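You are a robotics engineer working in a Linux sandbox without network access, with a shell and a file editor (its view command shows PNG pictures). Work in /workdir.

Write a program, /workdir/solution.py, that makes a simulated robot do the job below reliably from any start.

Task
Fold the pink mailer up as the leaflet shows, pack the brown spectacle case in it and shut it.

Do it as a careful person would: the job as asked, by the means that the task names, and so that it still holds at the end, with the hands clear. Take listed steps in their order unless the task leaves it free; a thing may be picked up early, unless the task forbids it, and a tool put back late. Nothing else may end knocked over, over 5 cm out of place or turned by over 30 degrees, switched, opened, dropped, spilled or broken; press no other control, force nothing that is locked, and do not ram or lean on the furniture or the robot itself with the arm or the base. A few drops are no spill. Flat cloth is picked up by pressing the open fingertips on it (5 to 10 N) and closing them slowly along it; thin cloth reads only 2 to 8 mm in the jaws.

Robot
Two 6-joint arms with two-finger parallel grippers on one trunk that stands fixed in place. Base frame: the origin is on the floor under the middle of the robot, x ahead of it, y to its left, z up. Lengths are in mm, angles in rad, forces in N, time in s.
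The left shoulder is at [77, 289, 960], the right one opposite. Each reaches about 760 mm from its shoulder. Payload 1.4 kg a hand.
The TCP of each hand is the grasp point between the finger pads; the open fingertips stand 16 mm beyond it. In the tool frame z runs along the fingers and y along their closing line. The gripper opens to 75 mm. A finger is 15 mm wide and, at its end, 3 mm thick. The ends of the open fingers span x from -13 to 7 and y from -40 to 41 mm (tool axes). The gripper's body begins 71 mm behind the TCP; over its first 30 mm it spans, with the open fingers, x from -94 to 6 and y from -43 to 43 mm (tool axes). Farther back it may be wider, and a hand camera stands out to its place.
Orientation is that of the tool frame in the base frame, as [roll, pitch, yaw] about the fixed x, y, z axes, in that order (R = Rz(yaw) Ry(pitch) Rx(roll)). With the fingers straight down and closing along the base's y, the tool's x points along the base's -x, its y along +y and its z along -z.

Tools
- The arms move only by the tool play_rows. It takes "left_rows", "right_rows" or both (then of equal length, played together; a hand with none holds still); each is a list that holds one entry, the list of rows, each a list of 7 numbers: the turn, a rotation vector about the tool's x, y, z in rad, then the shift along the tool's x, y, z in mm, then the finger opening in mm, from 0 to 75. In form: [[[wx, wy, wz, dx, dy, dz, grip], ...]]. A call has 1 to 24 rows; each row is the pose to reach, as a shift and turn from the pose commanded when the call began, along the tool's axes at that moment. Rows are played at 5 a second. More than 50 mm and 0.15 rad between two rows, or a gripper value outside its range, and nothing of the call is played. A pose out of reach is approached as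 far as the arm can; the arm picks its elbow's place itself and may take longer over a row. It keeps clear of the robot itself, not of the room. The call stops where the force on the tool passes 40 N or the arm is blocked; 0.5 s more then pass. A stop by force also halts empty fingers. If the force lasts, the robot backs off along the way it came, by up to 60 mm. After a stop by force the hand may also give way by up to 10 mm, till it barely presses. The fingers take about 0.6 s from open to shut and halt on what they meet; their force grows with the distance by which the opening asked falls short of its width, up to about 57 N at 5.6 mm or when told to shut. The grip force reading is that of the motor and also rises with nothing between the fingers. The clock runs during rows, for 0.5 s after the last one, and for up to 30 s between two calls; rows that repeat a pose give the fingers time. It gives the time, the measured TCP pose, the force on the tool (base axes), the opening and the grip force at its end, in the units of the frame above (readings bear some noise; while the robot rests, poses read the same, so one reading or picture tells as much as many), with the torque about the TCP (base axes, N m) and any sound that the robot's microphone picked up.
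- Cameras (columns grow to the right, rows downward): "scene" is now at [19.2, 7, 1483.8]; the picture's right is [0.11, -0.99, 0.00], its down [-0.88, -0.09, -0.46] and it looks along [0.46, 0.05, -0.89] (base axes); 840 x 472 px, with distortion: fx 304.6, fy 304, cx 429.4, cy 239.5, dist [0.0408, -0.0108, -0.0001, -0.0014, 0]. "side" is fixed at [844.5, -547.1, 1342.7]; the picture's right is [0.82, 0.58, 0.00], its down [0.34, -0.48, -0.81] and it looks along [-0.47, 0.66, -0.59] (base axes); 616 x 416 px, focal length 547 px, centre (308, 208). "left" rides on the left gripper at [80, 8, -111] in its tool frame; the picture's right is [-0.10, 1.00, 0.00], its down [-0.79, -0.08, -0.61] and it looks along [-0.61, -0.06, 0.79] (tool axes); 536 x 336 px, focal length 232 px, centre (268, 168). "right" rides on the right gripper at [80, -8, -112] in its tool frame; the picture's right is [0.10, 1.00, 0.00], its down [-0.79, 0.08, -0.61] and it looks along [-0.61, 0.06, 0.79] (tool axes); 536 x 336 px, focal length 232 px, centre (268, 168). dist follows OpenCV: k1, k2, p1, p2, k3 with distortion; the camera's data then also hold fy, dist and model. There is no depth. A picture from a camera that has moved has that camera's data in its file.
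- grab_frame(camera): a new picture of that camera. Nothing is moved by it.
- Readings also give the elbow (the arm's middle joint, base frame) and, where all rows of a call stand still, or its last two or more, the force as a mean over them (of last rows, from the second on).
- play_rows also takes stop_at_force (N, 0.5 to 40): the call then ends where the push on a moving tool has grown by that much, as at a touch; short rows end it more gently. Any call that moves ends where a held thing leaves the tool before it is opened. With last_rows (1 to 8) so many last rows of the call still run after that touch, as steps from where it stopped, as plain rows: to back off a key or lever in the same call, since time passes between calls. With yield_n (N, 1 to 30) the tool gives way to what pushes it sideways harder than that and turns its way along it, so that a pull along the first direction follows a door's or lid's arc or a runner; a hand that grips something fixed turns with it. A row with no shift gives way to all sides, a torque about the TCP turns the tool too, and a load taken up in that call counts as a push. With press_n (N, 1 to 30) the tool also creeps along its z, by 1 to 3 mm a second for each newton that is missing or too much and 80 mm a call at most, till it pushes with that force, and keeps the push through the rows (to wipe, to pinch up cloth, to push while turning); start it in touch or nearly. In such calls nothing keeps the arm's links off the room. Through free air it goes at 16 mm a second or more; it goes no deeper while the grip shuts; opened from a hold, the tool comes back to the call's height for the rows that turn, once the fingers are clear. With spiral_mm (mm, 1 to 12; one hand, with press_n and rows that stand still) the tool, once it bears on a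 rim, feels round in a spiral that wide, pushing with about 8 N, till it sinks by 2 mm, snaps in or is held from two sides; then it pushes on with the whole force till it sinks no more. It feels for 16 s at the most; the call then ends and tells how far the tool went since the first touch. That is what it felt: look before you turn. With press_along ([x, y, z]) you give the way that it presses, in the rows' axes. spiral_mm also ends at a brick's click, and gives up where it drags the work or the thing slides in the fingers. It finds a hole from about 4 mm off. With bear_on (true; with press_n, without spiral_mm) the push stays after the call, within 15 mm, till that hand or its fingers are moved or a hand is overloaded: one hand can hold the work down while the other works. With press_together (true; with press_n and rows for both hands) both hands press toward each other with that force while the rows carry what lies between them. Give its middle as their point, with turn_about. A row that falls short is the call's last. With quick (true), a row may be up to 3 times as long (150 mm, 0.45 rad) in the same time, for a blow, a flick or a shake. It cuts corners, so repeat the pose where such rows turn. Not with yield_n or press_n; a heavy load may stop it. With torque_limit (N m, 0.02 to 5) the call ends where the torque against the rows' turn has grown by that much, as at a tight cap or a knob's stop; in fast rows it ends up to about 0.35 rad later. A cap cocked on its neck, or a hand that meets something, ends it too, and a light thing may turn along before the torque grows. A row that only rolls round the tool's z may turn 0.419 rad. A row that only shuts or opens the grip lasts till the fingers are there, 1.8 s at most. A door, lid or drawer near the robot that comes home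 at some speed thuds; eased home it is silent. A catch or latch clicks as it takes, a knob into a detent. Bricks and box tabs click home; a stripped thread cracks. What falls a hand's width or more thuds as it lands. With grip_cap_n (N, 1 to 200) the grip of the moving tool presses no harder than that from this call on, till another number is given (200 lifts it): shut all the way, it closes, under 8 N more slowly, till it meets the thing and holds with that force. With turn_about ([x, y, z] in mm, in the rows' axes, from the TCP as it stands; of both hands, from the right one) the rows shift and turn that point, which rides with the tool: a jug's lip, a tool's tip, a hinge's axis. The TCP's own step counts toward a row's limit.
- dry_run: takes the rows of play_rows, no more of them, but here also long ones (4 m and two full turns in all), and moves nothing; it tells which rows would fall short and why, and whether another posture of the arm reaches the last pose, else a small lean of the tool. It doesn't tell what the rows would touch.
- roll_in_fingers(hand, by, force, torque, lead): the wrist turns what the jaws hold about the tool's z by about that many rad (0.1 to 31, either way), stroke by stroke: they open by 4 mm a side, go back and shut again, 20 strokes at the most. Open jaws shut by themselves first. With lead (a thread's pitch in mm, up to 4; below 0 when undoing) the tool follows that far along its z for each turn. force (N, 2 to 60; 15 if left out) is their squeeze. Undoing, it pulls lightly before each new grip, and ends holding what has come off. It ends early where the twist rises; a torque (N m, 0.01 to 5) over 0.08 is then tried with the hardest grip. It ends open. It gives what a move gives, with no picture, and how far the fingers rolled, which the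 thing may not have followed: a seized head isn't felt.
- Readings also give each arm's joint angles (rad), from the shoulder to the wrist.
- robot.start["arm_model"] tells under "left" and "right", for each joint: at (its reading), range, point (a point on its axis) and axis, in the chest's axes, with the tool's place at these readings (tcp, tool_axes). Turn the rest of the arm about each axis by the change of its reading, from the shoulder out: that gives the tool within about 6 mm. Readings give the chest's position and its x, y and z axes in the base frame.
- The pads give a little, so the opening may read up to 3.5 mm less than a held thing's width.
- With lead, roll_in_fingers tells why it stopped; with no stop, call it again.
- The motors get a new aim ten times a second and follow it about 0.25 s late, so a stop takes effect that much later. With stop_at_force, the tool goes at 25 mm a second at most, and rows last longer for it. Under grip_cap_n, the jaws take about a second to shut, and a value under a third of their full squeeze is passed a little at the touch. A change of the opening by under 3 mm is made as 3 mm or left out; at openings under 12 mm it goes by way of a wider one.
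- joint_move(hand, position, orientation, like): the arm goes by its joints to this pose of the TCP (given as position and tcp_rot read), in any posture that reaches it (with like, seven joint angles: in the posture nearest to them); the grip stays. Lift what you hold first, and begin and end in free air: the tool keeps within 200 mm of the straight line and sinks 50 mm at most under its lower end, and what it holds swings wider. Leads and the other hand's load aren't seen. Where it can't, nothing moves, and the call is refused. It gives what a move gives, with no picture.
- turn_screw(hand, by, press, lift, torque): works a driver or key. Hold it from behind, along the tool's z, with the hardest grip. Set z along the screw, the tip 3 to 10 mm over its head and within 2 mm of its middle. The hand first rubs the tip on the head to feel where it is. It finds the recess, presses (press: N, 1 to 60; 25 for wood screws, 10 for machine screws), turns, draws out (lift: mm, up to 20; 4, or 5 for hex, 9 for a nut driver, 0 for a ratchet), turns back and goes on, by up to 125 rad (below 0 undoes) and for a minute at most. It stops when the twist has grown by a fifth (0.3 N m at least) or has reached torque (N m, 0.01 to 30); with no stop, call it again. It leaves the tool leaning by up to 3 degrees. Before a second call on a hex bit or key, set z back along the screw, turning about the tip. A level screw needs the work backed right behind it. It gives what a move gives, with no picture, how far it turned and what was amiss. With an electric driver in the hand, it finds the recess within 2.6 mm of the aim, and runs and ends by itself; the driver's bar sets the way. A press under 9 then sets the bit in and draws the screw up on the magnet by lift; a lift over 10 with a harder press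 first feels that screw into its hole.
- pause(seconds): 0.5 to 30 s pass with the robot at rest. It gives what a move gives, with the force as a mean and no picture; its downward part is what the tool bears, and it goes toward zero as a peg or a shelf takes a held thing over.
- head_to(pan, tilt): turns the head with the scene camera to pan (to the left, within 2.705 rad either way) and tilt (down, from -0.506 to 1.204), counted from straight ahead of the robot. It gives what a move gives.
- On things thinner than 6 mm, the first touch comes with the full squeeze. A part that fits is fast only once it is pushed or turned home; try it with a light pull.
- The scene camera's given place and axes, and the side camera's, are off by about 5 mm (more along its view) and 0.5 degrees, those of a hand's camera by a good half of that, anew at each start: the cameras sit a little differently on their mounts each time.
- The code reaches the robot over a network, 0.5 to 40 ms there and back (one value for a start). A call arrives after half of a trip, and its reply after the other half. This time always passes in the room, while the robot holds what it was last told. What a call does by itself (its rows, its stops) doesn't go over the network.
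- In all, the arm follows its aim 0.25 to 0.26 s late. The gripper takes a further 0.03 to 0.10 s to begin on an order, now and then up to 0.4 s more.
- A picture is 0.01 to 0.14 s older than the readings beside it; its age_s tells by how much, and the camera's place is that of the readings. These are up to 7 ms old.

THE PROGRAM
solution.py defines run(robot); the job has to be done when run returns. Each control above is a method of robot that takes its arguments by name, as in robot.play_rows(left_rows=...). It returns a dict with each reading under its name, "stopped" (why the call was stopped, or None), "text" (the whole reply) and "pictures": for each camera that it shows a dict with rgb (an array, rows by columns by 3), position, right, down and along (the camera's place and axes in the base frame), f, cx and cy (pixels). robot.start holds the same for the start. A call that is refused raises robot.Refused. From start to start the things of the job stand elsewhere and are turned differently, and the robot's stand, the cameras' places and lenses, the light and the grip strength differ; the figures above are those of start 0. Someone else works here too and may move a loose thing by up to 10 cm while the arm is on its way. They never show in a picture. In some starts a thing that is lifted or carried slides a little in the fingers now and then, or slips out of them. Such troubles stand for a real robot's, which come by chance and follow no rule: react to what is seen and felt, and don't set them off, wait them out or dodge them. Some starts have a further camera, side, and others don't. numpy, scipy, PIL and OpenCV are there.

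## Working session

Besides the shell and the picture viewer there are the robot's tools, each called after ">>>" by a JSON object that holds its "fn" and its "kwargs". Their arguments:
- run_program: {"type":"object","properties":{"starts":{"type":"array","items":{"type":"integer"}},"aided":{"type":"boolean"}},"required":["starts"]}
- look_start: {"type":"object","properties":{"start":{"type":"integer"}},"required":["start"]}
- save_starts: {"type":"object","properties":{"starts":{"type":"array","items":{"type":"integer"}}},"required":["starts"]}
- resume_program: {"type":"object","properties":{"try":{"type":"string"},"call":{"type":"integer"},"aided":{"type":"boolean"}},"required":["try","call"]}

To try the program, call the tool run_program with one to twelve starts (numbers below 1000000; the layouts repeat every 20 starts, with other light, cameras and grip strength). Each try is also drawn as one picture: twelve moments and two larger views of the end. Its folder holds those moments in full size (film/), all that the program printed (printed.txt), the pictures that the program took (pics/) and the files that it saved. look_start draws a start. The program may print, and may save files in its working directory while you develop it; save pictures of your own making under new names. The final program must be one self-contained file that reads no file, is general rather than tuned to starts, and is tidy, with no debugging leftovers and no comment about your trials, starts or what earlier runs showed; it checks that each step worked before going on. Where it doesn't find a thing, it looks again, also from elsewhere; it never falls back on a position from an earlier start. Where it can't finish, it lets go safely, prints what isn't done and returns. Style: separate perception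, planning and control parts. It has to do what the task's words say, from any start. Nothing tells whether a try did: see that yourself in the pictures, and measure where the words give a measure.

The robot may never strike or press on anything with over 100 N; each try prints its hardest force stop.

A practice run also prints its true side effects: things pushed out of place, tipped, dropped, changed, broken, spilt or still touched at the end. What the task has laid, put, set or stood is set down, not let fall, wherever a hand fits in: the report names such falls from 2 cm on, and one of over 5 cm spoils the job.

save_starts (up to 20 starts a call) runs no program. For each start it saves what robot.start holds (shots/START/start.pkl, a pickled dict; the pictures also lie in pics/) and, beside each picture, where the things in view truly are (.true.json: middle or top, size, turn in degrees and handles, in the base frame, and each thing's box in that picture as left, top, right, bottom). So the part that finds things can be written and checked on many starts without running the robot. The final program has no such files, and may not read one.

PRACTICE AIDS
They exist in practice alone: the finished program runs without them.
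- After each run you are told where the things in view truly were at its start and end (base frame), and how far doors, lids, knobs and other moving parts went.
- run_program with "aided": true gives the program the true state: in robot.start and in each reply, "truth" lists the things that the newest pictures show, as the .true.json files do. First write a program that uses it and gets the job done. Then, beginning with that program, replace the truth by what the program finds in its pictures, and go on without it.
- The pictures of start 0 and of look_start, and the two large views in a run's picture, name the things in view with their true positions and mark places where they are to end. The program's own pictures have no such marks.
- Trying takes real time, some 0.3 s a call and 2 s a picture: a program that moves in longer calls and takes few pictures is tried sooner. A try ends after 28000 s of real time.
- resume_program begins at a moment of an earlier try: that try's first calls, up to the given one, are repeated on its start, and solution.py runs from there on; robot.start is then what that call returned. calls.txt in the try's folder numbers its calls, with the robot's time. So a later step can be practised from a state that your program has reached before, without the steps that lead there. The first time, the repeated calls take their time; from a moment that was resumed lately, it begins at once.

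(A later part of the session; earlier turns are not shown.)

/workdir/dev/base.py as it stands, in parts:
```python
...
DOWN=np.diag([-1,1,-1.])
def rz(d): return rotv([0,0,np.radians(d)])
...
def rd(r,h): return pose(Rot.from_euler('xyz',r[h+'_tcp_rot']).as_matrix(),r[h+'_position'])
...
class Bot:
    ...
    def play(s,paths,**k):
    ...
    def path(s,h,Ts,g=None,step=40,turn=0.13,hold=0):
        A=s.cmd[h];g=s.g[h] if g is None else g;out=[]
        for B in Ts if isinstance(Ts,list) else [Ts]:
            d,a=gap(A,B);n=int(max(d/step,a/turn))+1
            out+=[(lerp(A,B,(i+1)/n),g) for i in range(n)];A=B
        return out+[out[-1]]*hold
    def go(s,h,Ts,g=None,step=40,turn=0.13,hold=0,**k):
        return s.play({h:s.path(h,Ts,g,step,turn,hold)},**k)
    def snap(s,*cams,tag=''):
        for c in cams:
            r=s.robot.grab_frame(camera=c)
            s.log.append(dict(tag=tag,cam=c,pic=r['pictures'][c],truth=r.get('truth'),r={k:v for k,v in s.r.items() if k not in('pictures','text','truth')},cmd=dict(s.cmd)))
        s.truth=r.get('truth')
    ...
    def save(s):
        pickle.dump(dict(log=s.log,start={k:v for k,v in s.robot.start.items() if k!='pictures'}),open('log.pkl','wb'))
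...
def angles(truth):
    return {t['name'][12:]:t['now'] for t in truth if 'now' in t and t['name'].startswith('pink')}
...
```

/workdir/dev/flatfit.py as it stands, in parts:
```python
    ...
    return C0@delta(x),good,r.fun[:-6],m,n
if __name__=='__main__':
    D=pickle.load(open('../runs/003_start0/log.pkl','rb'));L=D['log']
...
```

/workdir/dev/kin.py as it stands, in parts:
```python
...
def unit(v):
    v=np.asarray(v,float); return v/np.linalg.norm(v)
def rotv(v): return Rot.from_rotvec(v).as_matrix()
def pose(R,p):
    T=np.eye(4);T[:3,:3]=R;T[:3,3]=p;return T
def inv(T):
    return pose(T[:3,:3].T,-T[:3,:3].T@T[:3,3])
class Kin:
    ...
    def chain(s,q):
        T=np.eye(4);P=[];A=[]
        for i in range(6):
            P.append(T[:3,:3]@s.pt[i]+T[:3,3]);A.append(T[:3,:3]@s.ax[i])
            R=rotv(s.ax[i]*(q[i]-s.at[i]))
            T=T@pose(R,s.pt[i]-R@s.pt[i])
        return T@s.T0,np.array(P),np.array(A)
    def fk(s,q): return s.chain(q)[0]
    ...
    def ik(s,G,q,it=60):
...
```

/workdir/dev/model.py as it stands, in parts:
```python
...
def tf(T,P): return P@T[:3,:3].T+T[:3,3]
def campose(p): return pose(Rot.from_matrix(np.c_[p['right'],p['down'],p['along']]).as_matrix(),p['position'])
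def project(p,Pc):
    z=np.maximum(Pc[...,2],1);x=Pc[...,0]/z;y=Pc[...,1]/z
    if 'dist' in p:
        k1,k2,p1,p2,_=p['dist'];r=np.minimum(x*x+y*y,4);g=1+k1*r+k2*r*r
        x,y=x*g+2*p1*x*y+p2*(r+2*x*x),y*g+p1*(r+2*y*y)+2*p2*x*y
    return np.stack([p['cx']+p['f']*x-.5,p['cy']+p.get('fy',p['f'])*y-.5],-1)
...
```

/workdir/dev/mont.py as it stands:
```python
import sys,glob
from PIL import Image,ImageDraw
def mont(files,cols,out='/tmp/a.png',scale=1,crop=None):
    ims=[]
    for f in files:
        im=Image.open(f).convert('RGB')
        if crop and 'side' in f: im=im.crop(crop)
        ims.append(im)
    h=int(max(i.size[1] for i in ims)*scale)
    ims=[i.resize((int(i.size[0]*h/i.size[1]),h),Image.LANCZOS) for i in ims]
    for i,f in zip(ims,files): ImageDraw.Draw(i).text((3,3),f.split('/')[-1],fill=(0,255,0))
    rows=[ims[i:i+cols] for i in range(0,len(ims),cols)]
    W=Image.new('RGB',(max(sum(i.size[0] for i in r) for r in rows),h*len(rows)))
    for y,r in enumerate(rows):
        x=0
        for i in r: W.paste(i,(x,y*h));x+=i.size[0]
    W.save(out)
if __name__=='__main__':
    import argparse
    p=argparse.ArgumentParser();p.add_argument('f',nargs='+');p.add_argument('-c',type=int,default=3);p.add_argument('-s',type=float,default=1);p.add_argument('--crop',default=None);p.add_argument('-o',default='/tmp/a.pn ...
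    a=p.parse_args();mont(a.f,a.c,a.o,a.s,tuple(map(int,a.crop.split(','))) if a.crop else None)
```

```bash
cd /workdir/dev; cat > cal.py <<'E'
for f in('kin','base','model'): exec(open(f'/workdir/dev/{f}.py').read())
from scipy.optimize import least_squares
D=pickle.load(open('../runs/003_start0/log.pkl','rb'));out=pickle.load(open('/tmp/fit.pkl','rb'))
F=pose(rz(-80),[401,27,740])
def err(A,B): return np.r_[A[:3,3]-B[:3,3],Rot.from_matrix(A[:3,:3]@B[:3,:3].T).as_rotvec(degrees=True)]
for l,C,*_ in out:
    h=l['cam'];K=Kin(D['start'],h);q=np.array(l['r'][h+'_joint angles'])[K.J]
    T=rd(l['r'],h);X=inv(T)@campose(l['pic']);Tt=F@C@inv(X)
    K.rng=K.rng*0+[-9,9]
    q2,e=K.ik(Tt,q);qc,e=K.ik(l['cmd'][h],q)
    print(h,err(K.fk(q),T).round(1),X[:3,3].round(1),'dq',np.degrees(q2-q).round(1),'cmd-q',np.degrees(qc-q).round(1))
E
python3 cal.py
```

```text
left [-0.1 -0.4 -0.3  0.   0.  -0.1] [  81.2    7.1 -110. ] dq [-0.7  0.3 -0.3 -0.2 -0.3  0.7] cmd-q [-0.3  1.2 -1.2  0.6 -0.5  0.3]
left [-0.  -0.3 -0.1 -0.   0.1 -0.1] [  81.1    7.4 -109.8] dq [-0.5 -0.  -0.  -0.  -0.   1.7] cmd-q [-0.   0.2  0.4  0.   0.4  0.6]
left [ 0.3 -0.5  0.4 -0.1 -0.1 -0. ] [  81.2    7.4 -109.6] dq [-0.   0.3 -0.6  0.4  0.4  1.5] cmd-q [-0.2  0.8 -0.6  0.3 -0.3 -0.3]
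left [ 0.4 -0.5  0.2 -0.  -0.1  0. ] [  81.2    7.2 -109.7] dq [-0.8  0.  -0.3  0.6 -0.2  0.9] cmd-q [ 0.1  0.8 -0.8  0.7  0.4  0.4]
left [ 0.3 -0.2  0.2 -0.  -0.   0. ] [  81.     7.3 -110.4] dq [-0.5  0.8 -1.3  1.   0.1  1.5] cmd-q [ 0.1  1.2 -1.   0.3  0.4 -0.4]
left [ 0.1 -0.1  0.  -0.  -0.   0. ] [  81.1    7.2 -109.8] dq [-0.   0.5 -0.7 -0.2 -0.   1.8] cmd-q [-0.3  0.7  0.2  0.1  0.5 -0.2]
left [ 0.4 -0.4  0.  -0.  -0.  -0. ] [  81.     7.3 -110. ] dq [-0.2  0.5 -0.9  1.   0.4  1.7] cmd-q [ 0.2 -0.9  0.4 -0.2  0.2  0.3]
left [-0.2 -0.4  0.1  0.  -0.  -0.1] [  81.1    7.1 -110.2] dq [-0.3  0.2 -0.7  1.   0.2  1.3] cmd-q [-0.1 -0.9  0.5 -0.1  0.   0.6]
left [ 0.  -0.4 -0.2  0.   0.   0. ] [  81.2    7.2 -109.9] dq [-1.2  0.6 -0.5  0.7 -0.7 -0. ] cmd-q [-0.4  0.4 -0.5  0.5 -0.7  0.3]
left [ 0.1 -0.5  0.4 -0.  -0.1 -0. ] [  81.1    7.5 -109.9] dq [-0.6  0.8 -1.   0.8  0.2  1. ] cmd-q [-0.   0.4 -0.3  0.3  0.3 -0.1]
left [ 0.  -0.9 -0.  -0.1  0.  -0. ] [  81.     7.4 -110.1] dq [-0.2  0.5 -0.5 -0.2  0.2  1.9] cmd-q [ 0.1 -1.3  0.9 -0.6  0.5 -0.5]
left [-0.2  0.4 -0.1  0.1  0.1 -0.1] [  81.1    7.4 -110. ] dq [-0.3  0.4 -0.7 -0.   0.2  1.5] cmd-q [-0.2  0.1 -0.   0.2 -0.   0.2]
left [ 0.  -0.8 -0.2 -0.   0.  -0. ] [  81.1    7.3 -109.9] dq [-0.3  1.7 -2.8  1.7  0.4  2.1] cmd-q [ 0.2 -0.4  0.6 -0.3  0.5 -0.2]
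left [ 0.2 -1.   0.5 -0.1 -0.  -0. ] [  81.5    7.1 -110. ] dq [-0.7 -0.  -0.   0.5 -0.2  1.4] cmd-q [ 0.3 -0.8  0.5 -0.1  0.4  0.5]
right [-0.3 -0.3 -0.4  0.   0.1  0.1] [  81.1   -6.1 -111.3] dq [ 0.1 -2.5  6.1 -6.3 -1.6  6.8] cmd-q [-0.   0.8 -1.1  0.5  0.2 -0.5]
right [ 0.  -0.6 -0.4 -0.1  0.  -0. ] [  81.2   -6.1 -111.4] dq [ 0.2 -3.7  7.1 -6.8 -1.1  6.2] cmd-q [-0.1 -1.   0.2 -0.1 -0.6 -0.3]
right [ 0.3 -0.2  0.   0.  -0.1 -0.1] [  81.1   -5.8 -111.2] dq [-0.5 -3.2  4.  -4.3 -1.3  5.3] cmd-q [-0.3 -0.4  0.4 -0.2 -0.9 -0.7]
right [-0.  -0.3 -0.3 -0.  -0.   0. ] [  81.5   -6.2 -111.3] dq [-0.4 -3.8  7.  -6.6 -1.5  6. ] cmd-q [ 0.2  0.6 -0.1  0.   0.4  0.3]
right [ 0.3  0.   0.2 -0.  -0.  -0. ] [  80.8   -6.  -111.3] dq [ 0.3 -2.9  4.9 -5.1 -1.3  6.3] cmd-q [-0.  -1.1  1.1 -0.6  0.5  0.1]
right [-0.  -0.2  0.4 -0.  -0.  -0.1] [  80.9   -5.9 -111.1] dq [ 0.2 -3.6  7.  -6.4 -1.2  6.7] cmd-q [ 0.1  0.8 -0.2 -0.  -0.5 -0.4]
right [ 0.3  0.3  0.5  0.1 -0.1 -0. ] [  81.3   -6.  -111.1] dq [-0.3 -3.4  5.2 -5.1 -1.6  5.5] cmd-q [-0.  -0.4  0.3 -0.2 -0.3  0.3]
right [-0.  -0.   0.1 -0.  -0.   0.1] [  80.9   -6.2 -111.2] dq [-0.2 -3.4  4.3 -4.3 -1.6  6. ] cmd-q [ 0.2 -0.5  0.2  0.   0.6 -0.2]
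right [ 0.3 -0.6 -0.5 -0.1  0.  -0. ] [  80.8   -6.3 -111.3] dq [ 0.3 -4.6  8.2 -7.5 -1.4  6.3] cmd-q [-0.2  0.7 -0.1 -0.3 -0.7  0.4]
```

```bash
cd /workdir/dev; cat > cal.py <<'E'
for f in('kin','base','model'): exec(open(f'/workdir/dev/{f}.py').read())
from scipy.optimize import least_squares
D=pickle.load(open('../runs/003_start0/log.pkl','rb'));out=pickle.load(open('/tmp/fit.pkl','rb'))
F=pose(rz(-80),[401,27,740])
def err(A,B): return np.r_[A[:3,3]-B[:3,3],Rot.from_matrix(A[:3,:3]@B[:3,:3].T).as_rotvec(degrees=True)]
def delta(x): return pose(rotv(np.radians(x[:3])),x[3:])
def grav(K,q):
    T,P,A=K.chain(q)
    com=[(P[1]+P[2])/2,(P[2]+P[3])/2,(P[3]+P[4])/2,P[5],tf(T,np.array([-44,0,-90.]))];m=[1.4,1.0,.45,.4,.7]
    return np.array([sum(m[k]*A[j]@np.cross(com[k]-P[j],[0,0,-9.81e-3]) for k in range(max(j-1,0),5)) for j in range(6)])
for h in('left','right'):
  K=Kin(D['start'],h)
  O=[]
  for l,C,*_ in out:
    if l['cam']!=h: continue
    q=np.array(l['r'][h+'_joint angles'])[K.J];T=rd(l['r'],h);q,_=K.ik(T,q)
    O.append((q,inv(T)@campose(l['pic']),F@C,grav(K,q)))
  X=O[0][1]
  for name,pri in dict(off=[4]*6+[.3]*3+[3]*3+[1e-3]*4+[1e-3]*6+[.3,.3,.3,.5,.5,.5]+[1e-3]*6,flex=[4]*6+[.3]*3+[3]*3+[1]*4+[1e-3]*6+[.3,.3,.3,.5,.5,.5]+[1e-3]*6,bl=[4]*6+[.3]*3+[3]*3+[1]*4+[1]*6+[.3,.3,.3,.5,.5,.5]+[1e-3]*6,gain=[4]*6+[.3]*3+[3]*3+[1]*4+[1e-3]*6+[.3,.3,.3,.5,.5,.5]+[1]*6).items():
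    def res(x):
        r=[]
        for q,_,C,g in O:
            dq=x[:6]+np.r_[0,x[12:16],0]*g+x[16:22]*np.tanh(g/.05)+x[28:34]*(q-K.at)
            r.append(err(K.fk(q+np.radians(dq))@X@delta(x[6:12]),F@delta(x[22:28])@inv(F)@C)*[1,1,1,4,4,4])
        return np.r_[np.ravel(r),x/pri]
    r=least_squares(res,np.zeros(34));e=r.fun[:-34].reshape(-1,6)
    print(h,name,e.std(0).round(2),r.x.round(1))
  print(np.array([o[3] for o in O]).round(1)[:5])
E
python3 cal.py
```

```text
left off [0.59 0.97 0.47 1.09 0.81 0.93] [-0.4  0.6 -0.2 -0.1 -0.2  1.3  0.   0.2  0.2 -0.7  4.   0.2 -0.   0.   0.  -0.   0.   0.  -0.   0.  -0.  -0.  -0.3  0.1 -0.2  0.2  0.3 -0.2 -0.  -0.   0.  -0.   0.   0. ]
left flex [0.55 1.01 0.32 0.91 0.47 0.95] [-0.4  0.3 -0.3  0.2 -0.2  1.2 -0.   0.2  0.2 -0.6  3.5  0.9  0.  -0.1  0.6  0.  -0.   0.  -0.   0.  -0.  -0.  -0.3  0.2 -0.2  0.2  0.2 -0.1 -0.  -0.   0.  -0.   0.  -0. ]
left bl [0.56 1.04 0.35 0.85 0.44 0.95] [-0.4  0.3 -0.   0.2 -0.2  1.2  0.   0.2  0.1 -0.6  3.5  0.8  0.  -0.1  0.4  0.3  0.   0.  -0.   0.1 -0.1 -0.  -0.3  0.2 -0.2  0.2  0.3 -0.1 -0.  -0.   0.  -0.  -0.  -0. ]
left gain [0.49 1.03 0.27 0.88 0.47 0.8 ] [-0.3 -0.7 -0.1  0.5 -0.1  1.3 -0.   0.2  0.1 -0.5  3.7  0.6  0.2 -0.2  0.5  0.1 -0.  -0.  -0.   0.  -0.  -0.  -0.4  0.4 -0.2  0.2  0.3 -0.  -0.3 -0.7  0.3  0.  -0.1 -0. ]
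[[ 0.  12.8  4.9 -0.1  0.  -0. ]
 [ 0.  11.3  4.5 -0.4 -0.3 -0. ]
 [ 0.   7.3  4.9  0.3  0.2  0. ]
 [ 0.   8.9  5.1  0.6 -0.   0. ]
 [ 0.  10.7  5.4  0.4 -0.1  0. ]]
right off [2.26 1.55 2.86 0.56 1.22 0.83] [-0.3 -0.8  3.1 -4.9 -2.3  6.   0.1 -0.1  0.1 -2.   2.8 -5.9  0.   0.  -0.   0.   0.  -0.   0.   0.   0.  -0.  -1.1  0.5  0.  -1.   1.4 -0.4 -0.   0.  -0.   0.  -0.  -0. ]
right flex [1.94 1.55 1.15 0.78 1.2  0.82] [ 0.  -5.   2.  -4.8 -1.7  6.3  0.4 -0.1  0.  -1.8  1.1 -3.1  0.3  0.2  1.   1.3  0.  -0.   0.   0.   0.  -0.  -0.9 -0.1 -0.  -0.5  0.8 -0.1  0.   0.  -0.  -0.  -0.  -0. ]
right bl [1.92 1.57 1.14 0.76 1.2  0.84] [ 0.  -4.8  2.  -4.8 -1.7  6.3  0.4 -0.1  0.  -1.9  1.1 -3.   0.3  0.2  1.   0.6  0.  -0.3  0.1  0.1  0.2 -0.1 -0.9 -0.2 -0.  -0.5  0.8 -0.1  0.   0.  -0.  -0.  -0.  -0. ]
right gain [1.34 1.44 0.75 0.62 1.04 0.95] [-0.1 -2.5  3.  -6.1 -1.9  6.   0.3 -0.2 -0.1 -1.9  1.  -3.7 -0.   0.2 -0.4  0.4  0.  -0.   0.  -0.   0.  -0.  -0.6  0.1  0.1 -0.3  0.4 -0.1  0.3  0.6 -1.6 -2.  -0.6 -0.3]
[[ 0.  12.3  5.1  0.1 -0.1 -0. ]
 [ 0.  12.   5.3  0.4  0.1 -0. ]
 [ 0.   7.9  4.6  0.5  0.3 -0. ]
 [ 0.  11.7  5.3  0.3 -0.  -0. ]
 [ 0.  10.4  5.2  0.6 -0.1 -0. ]]
```

```bash
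cd /workdir/dev; cat > calib.py <<'E'
from scipy.optimize import least_squares
def perr(A,B): return np.r_[A[:3,3]-B[:3,3],Rot.from_matrix(A[:3,:3]@B[:3,:3].T).as_rotvec(degrees=True)]
def delta(x): return pose(rotv(np.radians(x[:3])),x[3:])
class Cal:
    PRI=np.array([4]*6+[1]*6+[.3]*3+[2]*3)
    def __init__(s,start,h,x=None):
        s.K=Kin(start,h);s.x=np.zeros(18) if x is None else np.array(x);s.h=h
    def dq(s,q,x): return np.radians(x[:6]+x[6:12]*(q-s.K.at))
    def true(s,q,x=None):
        x=s.x if x is None else x
        return s.K.fk(q+s.dq(q,x))
    def fit(s,O):
        def res(x): return np.r_[np.ravel([perr(s.true(q,x)@X@delta(x[12:]),C)*[1,1,1,3,3,3] for q,X,C in O]),x/s.PRI]
        r=least_squares(res,s.x);s.x=r.x;return r.fun[:-18].reshape(-1,6).std(0)
    def cmd(s,T,q0):
        rng=s.K.rng;s.K.rng=rng*0+[-9,9]
        qt,e=s.K.ik(T,q0+s.dq(q0,s.x));s.K.rng=rng
        q=qt-s.dq(qt,s.x);q=qt-s.dq(q,s.x)
        if e>1 or (q<rng[:,0]).any() or (q>rng[:,1]).any(): print('  ## reach',s.h,round(e,1),q.round(2))
        return s.K.fk(q),q
def ori(z,y):
    z=unit(z);y=unit(np.array(y)-z*(np.array(y)@z));return np.c_[np.cross(y,z),y,z]
def at(R,p,pt=(0,0,16)): return pose(R,np.array(p)-R@np.array(pt,float))
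class Bot2(Bot):
    def setup(s,xs,F):
        s.cal={h:Cal(s.robot.start,h,xs[h]) for h in s.cmd};s.F=F
    def q(s,h):
        K=s.cal[h].K;return K.ik(rd(s.r,h),np.array(s.r[h+'_joint angles'])[K.J])[0]
    def real(s,h): return inv(s.F)@s.cal[h].true(s.q(h))
    def conv(s,h,Ts):
        q=s.q(h);out=[]
        for T in Ts if isinstance(Ts,list) else [Ts]:
            C,q=s.cal[h].cmd(s.F@T,q);out.append(C)
        return out
    def mv(s,h,Ts,g=None,**k): return s.go(h,s.conv(h,Ts),g,**k)
    def mv2(s,d,gs={},**k): return s.play({h:s.path(h,s.conv(h,T),gs.get(h),**k) for h,T in d.items()})
    def rep(s,h,tag='',pt=(0,0,16),cams=()):
        if cams: s.snap(*cams,tag=tag)
        tr=s.truth if cams else s.r['truth']
        m=[t for t in tr if t['name']=='pink mailer']
        sh=lambda n:''.join(w[0] if w not in('left','right') else w[0].upper() for w in n.split())
        print(tag,h[0],tf(s.real(h),np.array(pt,float)).round(1),'F',(s.F[:3,:3].T@s.r[h+'_contact_force']).round(0),'g',s.r[h+'_grip_width'],(m[0]['centre'],m[0]['yaw'],m[0]['tilt']) if m else '',' '.join(f'{sh(k)}={v:g}' for k,v in sorted(angles(tr).items()) if abs(v)>.4))
E
cat > cal0.py <<'E'
for f in('kin','base','model','calib'): exec(open(f'/workdir/dev/{f}.py').read())
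D=pickle.load(open('../runs/003_start0/log.pkl','rb'));out=pickle.load(open('/tmp/fit.pkl','rb'))
F=pose(rz(-80),[401,27,740]);xs={}
for h in('left','right'):
  c=Cal(D['start'],h);K=c.K;O=[]
  for l,C,*_ in out:
    if l['cam']!=h: continue
    q=np.array(l['r'][h+'_joint angles'])[K.J];T=rd(l['r'],h);q,_=K.ik(T,q)
    O.append((q,inv(T)@campose(l['pic']),F@C))
  print(c.fit(O));xs[h]=c.x.round(2).tolist()
open('x0.py','w').write(f'XS={xs}\n');print(xs)
E
python3 cal0.py
cat > e3.py <<'E'
def run(robot):
    b=Bot2(robot);b.setup(XS,pose(rz(-80),[401,27,740]))
    Rr=ori([-.3,0,-1],[-1,0,0])
    Rl=ori([.35,0,-1],[-1,0,0]);pt=(-3,37.5,16)
    b.mv2({'right':at(Rr,[30,0,60]),'left':at(Rl,[-225,0,60],pt)},{'right':0})
    b.rep('right','above',cams=['side'])
    for z in(20,10,0,-10,-15):
        b.mv('right',at(Rr,[30,0,z]),step=10);b.rep('right',f'z{z}')
    for z in(20,10,5,0,-5):
        b.mv('left',at(Rl,[-220,0,z],pt),step=10);b.rep('left',f'z{z}',pt)
    for x in(-210,-205,-200,-195,-190):
        b.mv('left',at(Rl,[x,0,-3],pt),step=5);b.rep('left',f'x{x}',pt,['side','left'])
    for a in(3,6,10,15,20,30,40,50,60):
        r=95;b.mv('left',at(Rl,[-98-r*np.cos(np.radians(a)),0,r*np.sin(np.radians(a))],pt),step=5);b.rep('left',f'a{a}',pt,['side','left'])
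    b.mv('left',at(Rl,[-230,0,80],pt),step=10);b.rep('left',f'off',pt,['side','left'])
    b.save()
E
cat kin.py base.py model.py calib.py x0.py e3.py > ../solution.py
```

```text
[0.69715923 1.31393666 0.43409908 0.78409284 0.41310213 0.77031313]
[1.25624079 1.31921915 0.88277458 0.67548238 0.95827845 1.07001537]
{'left': [-0.35, 0.07, 0.32, -0.64, -0.13, 1.48, 0.15, -0.02, -0.15, -0.45, 0.34, -0.05, 0.08, 0.26, 0.23, -0.55, 2.93, 0.62], 'right': [0.0, -3.42, 4.98, -6.92, -1.43, 6.06, 0.96, 0.76, -1.88, -1.73, -0.37, -0.43, 0.36, -0.15, 0.05, -1.75, -0.3, -3.02]}
```

>>> {"fn": "run_program", "kwargs": {"starts": [0], "aided": true}}

```text
start 0: the program ran to its end; ended at 30 s after 57 calls; force stops 0; side effects: sale mailer is still touched; picture: runs/004_start0/film.png
truly, at the start (base frame, mm): pink mailer middle [401.0, 27.0, 741.0], turned -80.0 degrees; brown spectacle case middle [606.0, -123.0, 756.0], turned -175.0 degrees; pink mailer inside top [405.0, 28.0, 743.0], turned -80.0 degrees; pink mailer left front ear middle [301.0, 131.0, 741.0], turned to -0.0 degrees (shut 90.0, open 0.0); pink mailer left outer wall middle [380.0, 149.0, 741.0], turned to -0.0 degrees (shut 90.0, open 0.0); pink mailer front wall middle [321.0, 13.0, 741.0], turned to 0.0 degrees (shut 90.0, open 0.0); pink mailer left wall top middle [375.0, 178.0, 741.0], turned to 0.0 degrees (shut 90.0, open 0.0); pink mailer left inner wall middle [370.0, 206.0, 741.0], turned to 0.0 degrees (shut 90.0, open 0.0); pink mailer right front ear middle [342.0, -105.0, 741.0], turned to -0.0 degrees (shut 90.0, open 0.0); pink mailer left back ear middle [460.0, 159.0, 741.0], turned to 0.0 degrees (shut 90.0, open 0.0); pink mailer right wall top middle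 [428.0, -123.0, 741.0], turned to 0.0 degrees (shut 90.0, open 0.0); pink mailer right outer wall middle [423.0, -95.0, 741.0], turned to -0.0 degrees (shut 90.0, open 0.0); pink mailer back wall middle [482.0, 41.0, 741.0], turned to -0.0 degrees (shut 90.0, open 0.0); pink mailer right inner wall middle [433.0, -151.0, 741.0], turned to 0.0 degrees (shut 90.0, open 0.0); pink mailer left lid wing middle [544.0, 159.0, 741.0], turned to 0.0 degrees (shut 90.0, open 0.0); pink mailer right back ear middle [501.0, -77.0, 741.0], turned to 0.0 degrees (shut 90.0, open 0.0)
truly, at the end (base frame, mm): pink mailer middle [401.0, 27.0, 741.0], turned -80.0 degrees; brown spectacle case middle [606.0, -123.0, 756.0], turned -175.0 degrees; pink mailer inside top [405.0, 28.0, 743.0], turned -80.0 degrees; pink mailer right outer wall middle [423.0, -95.0, 742.0], turned to 0.0 degrees (shut 90.0, open 0.0); pink mailer back wall middle [482.0, 41.0, 741.0], turned to -0.0 degrees (shut 90.0, open 0.0); pink mailer front wall middle [321.0, 12.0, 742.0], turned to 0.0 degrees (shut 90.0, open 0.0); pink mailer left inner wall middle [369.0, 205.0, 742.0], turned to 1.0 degrees (shut 90.0, open 0.0); pink mailer left wall top middle [374.0, 177.0, 742.0], turned to 0.8 degrees (shut 90.0, open 0.0); pink mailer right back ear middle [502.0, -76.0, 742.0], turned to 0.0 degrees (shut 90.0, open 0.0); pink mailer right wall top middle [428.0, -124.0, 742.0], turned to -0.0 degrees (shut 90.0, open 0.0); pink mailer right front ear middle [343.0, -105.0, 742.0], turned to 0.0 degrees (shut 90.0, open 0.0); pink mailer left outer wall middle [379.0, 149.0, 742.0], turned to 0.0 degrees (shut 90.0, open 0.0); pink mailer right inner wall middle [433.0, -151.0, 742.0], turned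 to -0.0 degrees (shut 90.0, open 0.0); pink mailer left front ear middle [301.0, 130.0, 742.0], turned to 0.0 degrees (shut 90.0, open 0.0); pink mailer left back ear middle [460.0, 159.0, 742.0], turned to 0.0 degrees (shut 90.0, open 0.0); pink mailer lid middle [561.0, 56.0, 741.0], turned to 0.0 degrees (shut 90.0, open 0.0)
truly, parts that move: pink mailer left front ear turns from 90 (shut) to 0 (open) degrees: -0 at the start, -0 to -0 on the way, 0 at the end; pink mailer left outer wall turns from 90 (shut) to 0 (open) degrees: -0 at the start, -0 to 3.8 on the way, 0 at the end; pink mailer front wall turns from 90 (shut) to 0 (open) degrees: 0 at the start, 0 to 0 on the way, 0 at the end; pink mailer left wall top turns from 90 (shut) to 0 (open) degrees: 0 at the start, 0 to 1.9 on the way, 0.8 at the end; pink mailer left inner wall turns from 90 (shut) to 0 (open) degrees: 0 at the start, 0 to 1.5 on the way, 1 at the end; pink mailer right front ear turns from 90 (shut) to 0 (open) degrees: -0 at the start, -0 to -0 on the way, 0 at the end; pink mailer left back ear turns from 90 (shut) to 0 (open) degrees: 0 at the start, 0 to 0 on the way, 0 at the end; pink mailer right wall top turns from 90 (shut) to 0 (open) degrees: 0 at the start, 0 to 0 on the way, -0 at the end
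above r [31.6 -1.  64.1] F [ 2. -3. -0.] g 0.0 ([401.0, 27.0, 741.0], -80.0, 0) 
z20 r [30.4  4.7 27.8] F [ 1. -1.  0.] g 0.0 ([401.0, 27.0, 741.0], -80.0, 0) 
z10 r [30.1  3.5 16.5] F [-0.  0.  1.] g 0.0 ([401.0, 27.0, 741.0], -80.0, 0) 
z0 r [29.4  4.   8. ] F [1. 0. 0.] g 0.0 ([401.0, 27.0, 741.0], -80.0, 0) 
z-10 r [29.2  4.   2.8] F [ 1. -2.  4.] g 0.0 ([401.0, 27.0, 741.0], -80.0, 0) 
z-15 r [28.6  3.7  2.6] F [ 2. -2.  5.] g 0.0 ([401.0, 27.0, 741.0], -80.0, 0) 
z20 l [-221.9    3.7   24.7] F [-0. -0.  1.] g 75.1 ([401.0, 27.0, 741.0], -80.0, 0) 
z10 l [-221.     3.3   13.7] F [-1.  0.  1.] g 75.1 ([401.0, 27.0, 741.0], -80.0, 0) 
z5 l [-221.4    2.9    8. ] F [0. 1. 1.] g 75.1 ([401.0, 27.0, 741.0], -80.0, 0) 
z0 l [-221.1    3.9    3.8] F [-0.  0.  0.] g 75.1 ([401.0, 27.0, 741.0], -80.0, 0) 
z-5 l [-221.1    3.3   -0.5] F [-1.  1.  6.] g 74.8 ([401.0, 27.0, 741.0], -80.0, 0) 
x-210 l [-220.5    3.2   -0.1] F [-2. -0.  2.] g 75.1 ([401.0, 27.0, 741.0], -80.0, 0) 
x-205 l [-210.9    1.    -0. ] F [-1. -1.  1.] g 75.1 ([401.0, 27.0, 741.0], -80.0, 0) 
x-200 l [-204.9   -0.4   -0.4] F [-1. -1.  1.] g 75.1 ([401.0, 27.0, 741.0], -80.0, 0) 
x-195 l [-204.2   -0.6   -0.3] F [-3. -2.  2.] g 75.1 ([401.0, 27.0, 741.0], -80.0, 0) 
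x-190 l [-203.8   -0.6   -0.5] F [-3. -1.  4.] g 75.1 ([401.0, 27.0, 741.0], -80.0, 0) 
a3 l [-204.    -0.4    0.8] F [-2. -1.  0.] g 75.1 ([401.0, 27.0, 741.0], -80.0, 0) 
a6 l [-203.9   -0.5    3.9] F [-2.  1. -1.] g 75.1 ([401.0, 27.0, 741.0], -80.0, 0) Low=1.7
a10 l [-202.9   -1.1   10.4] F [-2.  1. -1.] g 75.1 ([401.0, 27.0, 741.0], -80.0, 0) Liw=1.5 Low=3.8 Lwt=1.9
a15 l [-196.4   -2.6   19.2] F [0. 0. 0.] g 75.1 ([401.0, 27.0, 741.0], -80.0, 0) Liw=1 Lwt=0.8
a20 l [-192.1   -2.5   26.6] F [-0. -0. -2.] g 75.1 ([401.0, 27.0, 741.0], -80.0, 0) Liw=1 Lwt=0.8
a30 l [-186.1   -1.8   42.2] F [-0.  0. -1.] g 75.1 ([401.0, 27.0, 741.0], -80.0, 0) Liw=1 Lwt=0.8
a40 l [-175.3   -2.1   56.2] F [-0.  1. -2.] g 75.1 ([401.0, 27.0, 741.0], -80.0, 0) Liw=1 Lwt=0.8
a50 l [-162.9   -2.5   66.3] F [-0. -0. -1.] g 75.1 ([401.0, 27.0, 741.0], -80.0, 0) Liw=1 Lwt=0.8
a60 l [-148.4   -2.4   77.2] F [ 0. -0. -1.] g 75.1 ([401.0, 27.0, 741.0], -80.0, 0) Liw=1 Lwt=0.8
off l [-230.1    0.1   77.7] F [ 1.  2. -1.] g 75.1 ([401.0, 27.0, 741.0], -80.0, 0) Liw=1 Lwt=0.8
```

```bash
cd /workdir/runs/004_start0/pics; ls | grep png | tr '\n' ' '; python3 /workdir/dev/mont.py $(ls *left.png | sed -n '6p;8,10p') -c 2 -s 1.6 
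```

```text
000_left.png 000_right.png 000_scene.png 000_side.png 002_side.png 016_side.png 017_left.png 019_side.png 020_left.png 022_side.png 023_left.png 025_side.png 027_left.png 029_side.png 030_left.png 032_side.png 033_left.png 035_side.png 036_left.png 038_side.png 039_left.png 041_side.png 042_left.png 045_side.png 046_left.png 048_side.png 049_left.png 051_side.png 052_left.png 054_side.png 055_left.png 058_side.png 059_left.png 061_side.png 062_left.png 
```

View /tmp/a.png

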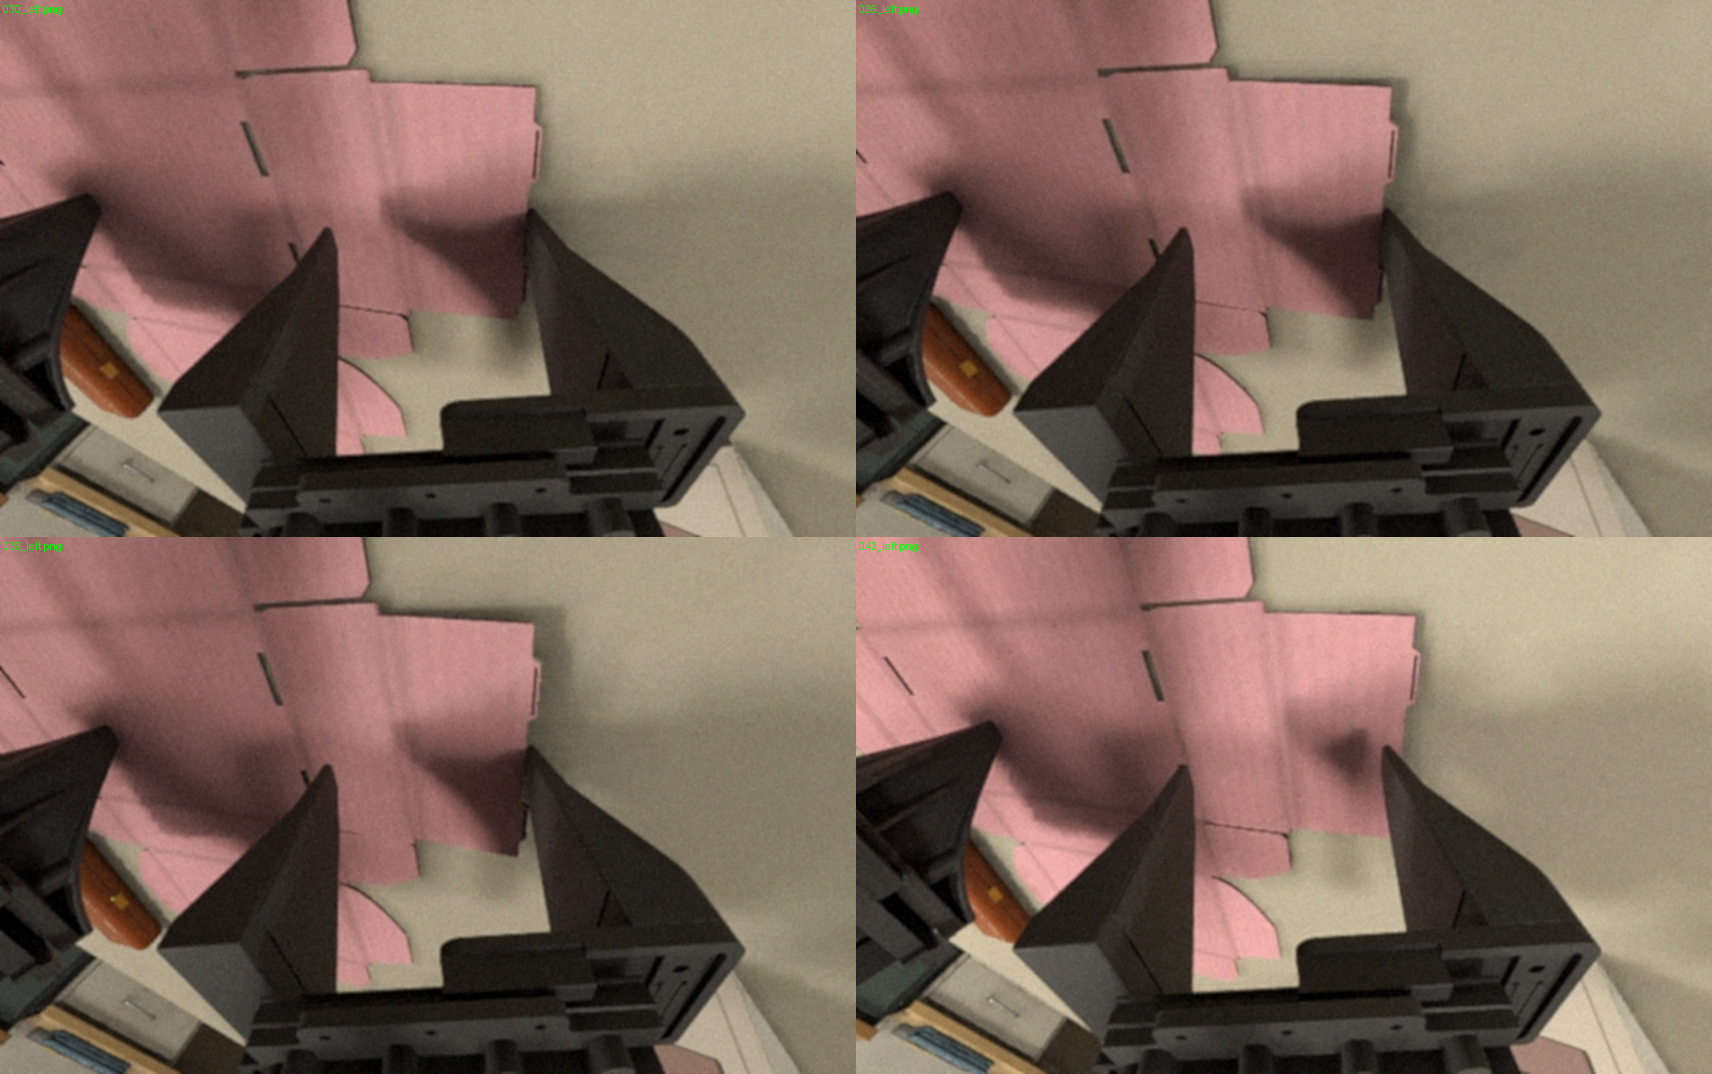

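```bash
cd /workdir/dev; cat > e4.py <<'E'
def run(robot):
    b=Bot2(robot);b.setup(XS,pose(rz(-80),[401,27,740]))
    b.go('right',pose(DOWN,[300,-420,1000]))
    b.go('left',pose(DOWN,[330,330,1000]));b.snap('side',tag='bg')
    for g in(75,0):
      for tilt in(0,1):
        for yaw in range(-70,111,20):
            R=(rz(0) if not tilt else rotv(np.radians(30)*unit([-.82,-.58,0])))@rz(yaw)@DOWN
            T=pose(R,np.array([430,60,850])-R@[-44,0,0])
            q,e=b.cal['left'].K.ik(T,b.q('left'))
            if e>1: continue
            b.go('left',T,g,hold=2);b.snap('side',tag=g)
    for g in(0,25,50,75):
        b.go('left',b.cmd['left'],g,hold=4);b.snap('left',tag=g)
    b.save()
E
cat kin.py base.py model.py calib.py x0.py e4.py > ../solution.py
```

```text
(no output)
```

>>> {"fn": "run_program", "kwargs": {"starts": [0]}}

```text
start 0: the program ran to its end; ended at 73 s after 75 calls; force stops 0; side effects: none; picture: runs/005_start0/film.png
truly, at the start (base frame, mm): pink mailer middle [401.0, 27.0, 741.0], turned -80.0 degrees; brown spectacle case middle [606.0, -123.0, 756.0], turned -175.0 degrees; pink mailer inside top [405.0, 28.0, 743.0], turned -80.0 degrees; pink mailer left front ear middle [301.0, 131.0, 741.0], turned to -0.0 degrees (shut 90.0, open 0.0); pink mailer left outer wall middle [380.0, 149.0, 741.0], turned to -0.0 degrees (shut 90.0, open 0.0); pink mailer front wall middle [321.0, 13.0, 741.0], turned to 0.0 degrees (shut 90.0, open 0.0); pink mailer left wall top middle [375.0, 178.0, 741.0], turned to 0.0 degrees (shut 90.0, open 0.0); pink mailer left inner wall middle [370.0, 206.0, 741.0], turned to 0.0 degrees (shut 90.0, open 0.0); pink mailer right front ear middle [342.0, -105.0, 741.0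], turned to -0.0 degrees (shut 90.0, open 0.0); pink mailer left back ear middle [460.0, 159.0, 741.0], turned to 0.0 degrees (shut 90.0, open 0.0); pink mailer right wall top middle [428.0, -123.0, 741.0], turned to 0.0 degrees (shut 90.0, open 0.0); pink mailer right outer wall middle [423.0, -95.0, 741.0], turned to -0.0 degrees (shut 90.0, open 0.0); pink mailer back wall middle [482.0, 41.0, 741.0], turned to -0.0 degrees (shut 90.0, open 0.0); pink mailer right inner wall middle [433.0, -151.0, 741.0], turned to 0.0 degrees (shut 90.0, open 0.0); pink mailer left lid wing middle [544.0, 159.0, 741.0], turned to 0.0 degrees (shut 90.0, open 0.0); pink mailer right back ear middle [501.0, -77.0, 741.0], turned to 0.0 degrees (shut 90.0, open 0.0)
truly, at the end (base frame, mm): pink mailer middle [401.0, 27.0, 741.0], turned -80.0 degrees; brown spectacle case middle [606.0, -123.0, 756.0], turned -175.0 degrees; pink mailer inside top [405.0, 28.0, 743.0], turned -80.0 degrees; pink mailer back wall middle [482.0, 41.0, 741.0], turned to -0.0 degrees (shut 90.0, open 0.0); pink mailer front wall middle [321.0, 13.0, 741.0], turned to 0.0 degrees (shut 90.0, open 0.0); pink mailer right outer wall middle [423.0, -95.0, 741.0], turned to -0.0 degrees (shut 90.0, open 0.0); pink mailer left outer wall middle [380.0, 149.0, 741.0], turned to -0.0 degrees (shut 90.0, open 0.0); pink mailer right back ear middle [501.0, -77.0, 741.0], turned to 0.0 degrees (shut 90.0, open 0.0); pink mailer left back ear middle [460.0, 159.0, 741.0], turned to 0.0 degrees (shut 90.0, open 0.0); pink mailer right front ear middle [342.0, -105.0, 741.0], turned to -0.0 degrees (shut 90.0, open 0.0); pink mailer right wall top middle [428.0, -123.0, 741.0], turned to 0.0 degrees (shut 90.0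, open 0.0); pink mailer lid middle [561.0, 55.0, 741.0], turned to -0.0 degrees (shut 90.0, open 0.0); pink mailer left front ear middle [301.0, 131.0, 741.0], turned to -0.0 degrees (shut 90.0, open 0.0); pink mailer left wall top middle [375.0, 178.0, 741.0], turned to 0.0 degrees (shut 90.0, open 0.0); pink mailer right inner wall middle [433.0, -151.0, 741.0], turned to 0.0 degrees (shut 90.0, open 0.0); pink mailer right lid wing middle [581.0, -48.0, 741.0], turned to 0.0 degrees (shut 90.0, open 0.0)
truly, parts that move: pink mailer left front ear turns from 90 (shut) to 0 (open) degrees: -0 at the start, -0 to -0 on the way, -0 at the end; pink mailer left outer wall turns from 90 (shut) to 0 (open) degrees: -0 at the start, -0 to -0 on the way, -0 at the end; pink mailer front wall turns from 90 (shut) to 0 (open) degrees: 0 at the start, 0 to 0 on the way, 0 at the end; pink mailer left wall top turns from 90 (shut) to 0 (open) degrees: 0 at the start, 0 to 0 on the way, 0 at the end; pink mailer left inner wall turns from 90 (shut) to 0 (open) degrees: 0 at the start, 0 to 0 on the way, 0 at the end; pink mailer right front ear turns from 90 (shut) to 0 (open) degrees: -0 at the start, -0 to -0 on the way, -0 at the end; pink mailer left back ear turns from 90 (shut) to 0 (open) degrees: 0 at the start, 0 to 0 on the way, 0 at the end; pink mailer right wall top turns from 90 (shut) to 0 (open) degrees: 0 at the start, 0 to 0 on the way, 0 at the end
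```

```bash
cd /workdir/dev; cat > carve.py <<'E'
exec(open('flatfit.py').read().split("if __name__")[0].replace('def delta','def delta0').replace('delta(x)','delta0(x)'))
exec(open('calib.py').read());exec(open('x0.py').read())
D=pickle.load(open('../runs/005_start0/log.pkl','rb'));L=D['log']
F=pose(rz(-80),[401,27,740])
p=L[0]['pic'];C,good,res,m,n=fit(p,inv(F)@campose(p));C=F@C
print(perr(C,campose(p)),np.median(abs(res)))
c=Cal(D['start'],'left',XS['left'])
gx,gy,gz=np.arange(-125,105,1.5),np.arange(-90,90,1.5),np.arange(-150,25,1.5)
V=np.stack(np.meshgrid(gx,gy,gz,indexing='ij'),-1).astype('f4')
rows=[]
for g in(75,0):
    cnt=np.zeros(V.shape[:3],'u1');n=0
    for l in L:
        if l['tag']!=g or l['cam']!='side':continue
        q,_=c.K.ik(rd(l['r'],'left'),np.array(l['r']['left_joint angles'])[c.K.J]);T=c.true(q)
        a=l['pic']['rgb'].astype('f4');bg=((a[...,0]-a[...,2]>14)&(a[...,0]>85)).astype('u1')
        uv=np.round(project(p,tf(inv(C)@T,V))).astype(int)
        cnt+=bg[np.clip(uv[...,1],0,415),np.clip(uv[...,0],0,615)];n+=1
    occ=cnt<=1;print(n)
    for z in(16,12,8,0,-10,-20,-30,-40,-50,-60,-70,-80,-90,-100,-120):
        s=occ[:,:,np.argmin(abs(gz-z))]&(gx<20)[:,None]
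        if s.any(): print(g,z,'x',gx[s.any(1)][[0,-1]],'y',gy[s.any(0)][[0,-1]])
    ims=[]
    for ax,(u,v) in((1,(gx,gz)),(0,(gy,gz)),(2,(gx,gy))):
        d=(occ if ax!=2 else occ[:,:,gz>-100]).sum(ax).T.astype('f4');im=cv2.resize((255-np.where(d>0,60+np.minimum(d*4,190),0)).astype('u1'),None,fx=4,fy=4,interpolation=0);im=cv2.cvtColor(im,8)
        for t in range(-140,101,20):
            X=int((t-u[0])/1.5*4+2);Y=int((t-v[0])/1.5*4+2)
            cv2.line(im,(X,0),(X,999),(255,160,160),1);cv2.line(im,(0,Y),(999,Y),(255,160,160),1);cv2.putText(im,str(t),(X,12),0,.4,(0,0,255));cv2.putText(im,str(t),(0,Y),0,.4,(0,0,255))
        ims.append(cv2.copyMakeBorder(im,0,480-im.shape[0],0,5,0))
    rows.append(np.hstack(ims))
cv2.imwrite('/tmp/a.png',np.vstack(rows))
E
python3 carve.py
```

```text
[-0.32573944 -9.31635881 -3.00795333  0.226919   -0.00980244 -0.05032497] 0.15244090928484433
16
75 12 x [-3.5  7. ] y [-42.  39.]
75 8 x [-8.   8.5] y [-43.5  40.5]
75 0 x [-15.5   8.5] y [-46.5  45. ]
75 -10 x [-24.5   8.5] y [-49.5  48. ]
75 -20 x [-33.5   8.5] y [-54.   52.5]
75 -30 x [-44.  10.] y [-58.5  55.5]
75 -40 x [-59.   11.5] y [-63.   58.5]
75 -50 x [-78.5  13. ] y [-64.5  63. ]
75 -60 x [-92.  13.] y [-67.5  63. ]
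75 -70 x [-92.  10.] y [-42.  48.]
75 -80 x [-90.5  11.5] y [-90.  48.]
75 -90 x [-90.5   2.5] y [-90.   28.5]
75 -100 x [-92.  19.] y [-82.5  33. ]
75 -120 x [-71.  19.] y [-90.   34.5]
16
0 12 x [-3.5  7. ] y [-3.  0.]
0 8 x [-8.  7.] y [-4.5  3. ]
0 0 x [-15.5   7. ] y [-7.5  4.5]
0 -10 x [-26.    8.5] y [-12.    7.5]
0 -20 x [-33.5   8.5] y [-15.   13.5]
0 -30 x [-47.  10.] y [-19.5  18. ]
0 -40 x [-62.  10.] y [-25.5  25.5]
0 -50 x [-78.5  11.5] y [-31.5  28.5]
0 -60 x [-92.   11.5] y [-36.  33.]
0 -70 x [-92.    8.5] y [-42.  36.]
0 -80 x [-92.  10.] y [-45.   43.5]
0 -90 x [-90.5 -12.5] y [-33.   28.5]
0 -100 x [-93.5  19. ] y [-88.5  28.5]
0 -120 x [-69.5  19. ] y [-90.   34.5]
```

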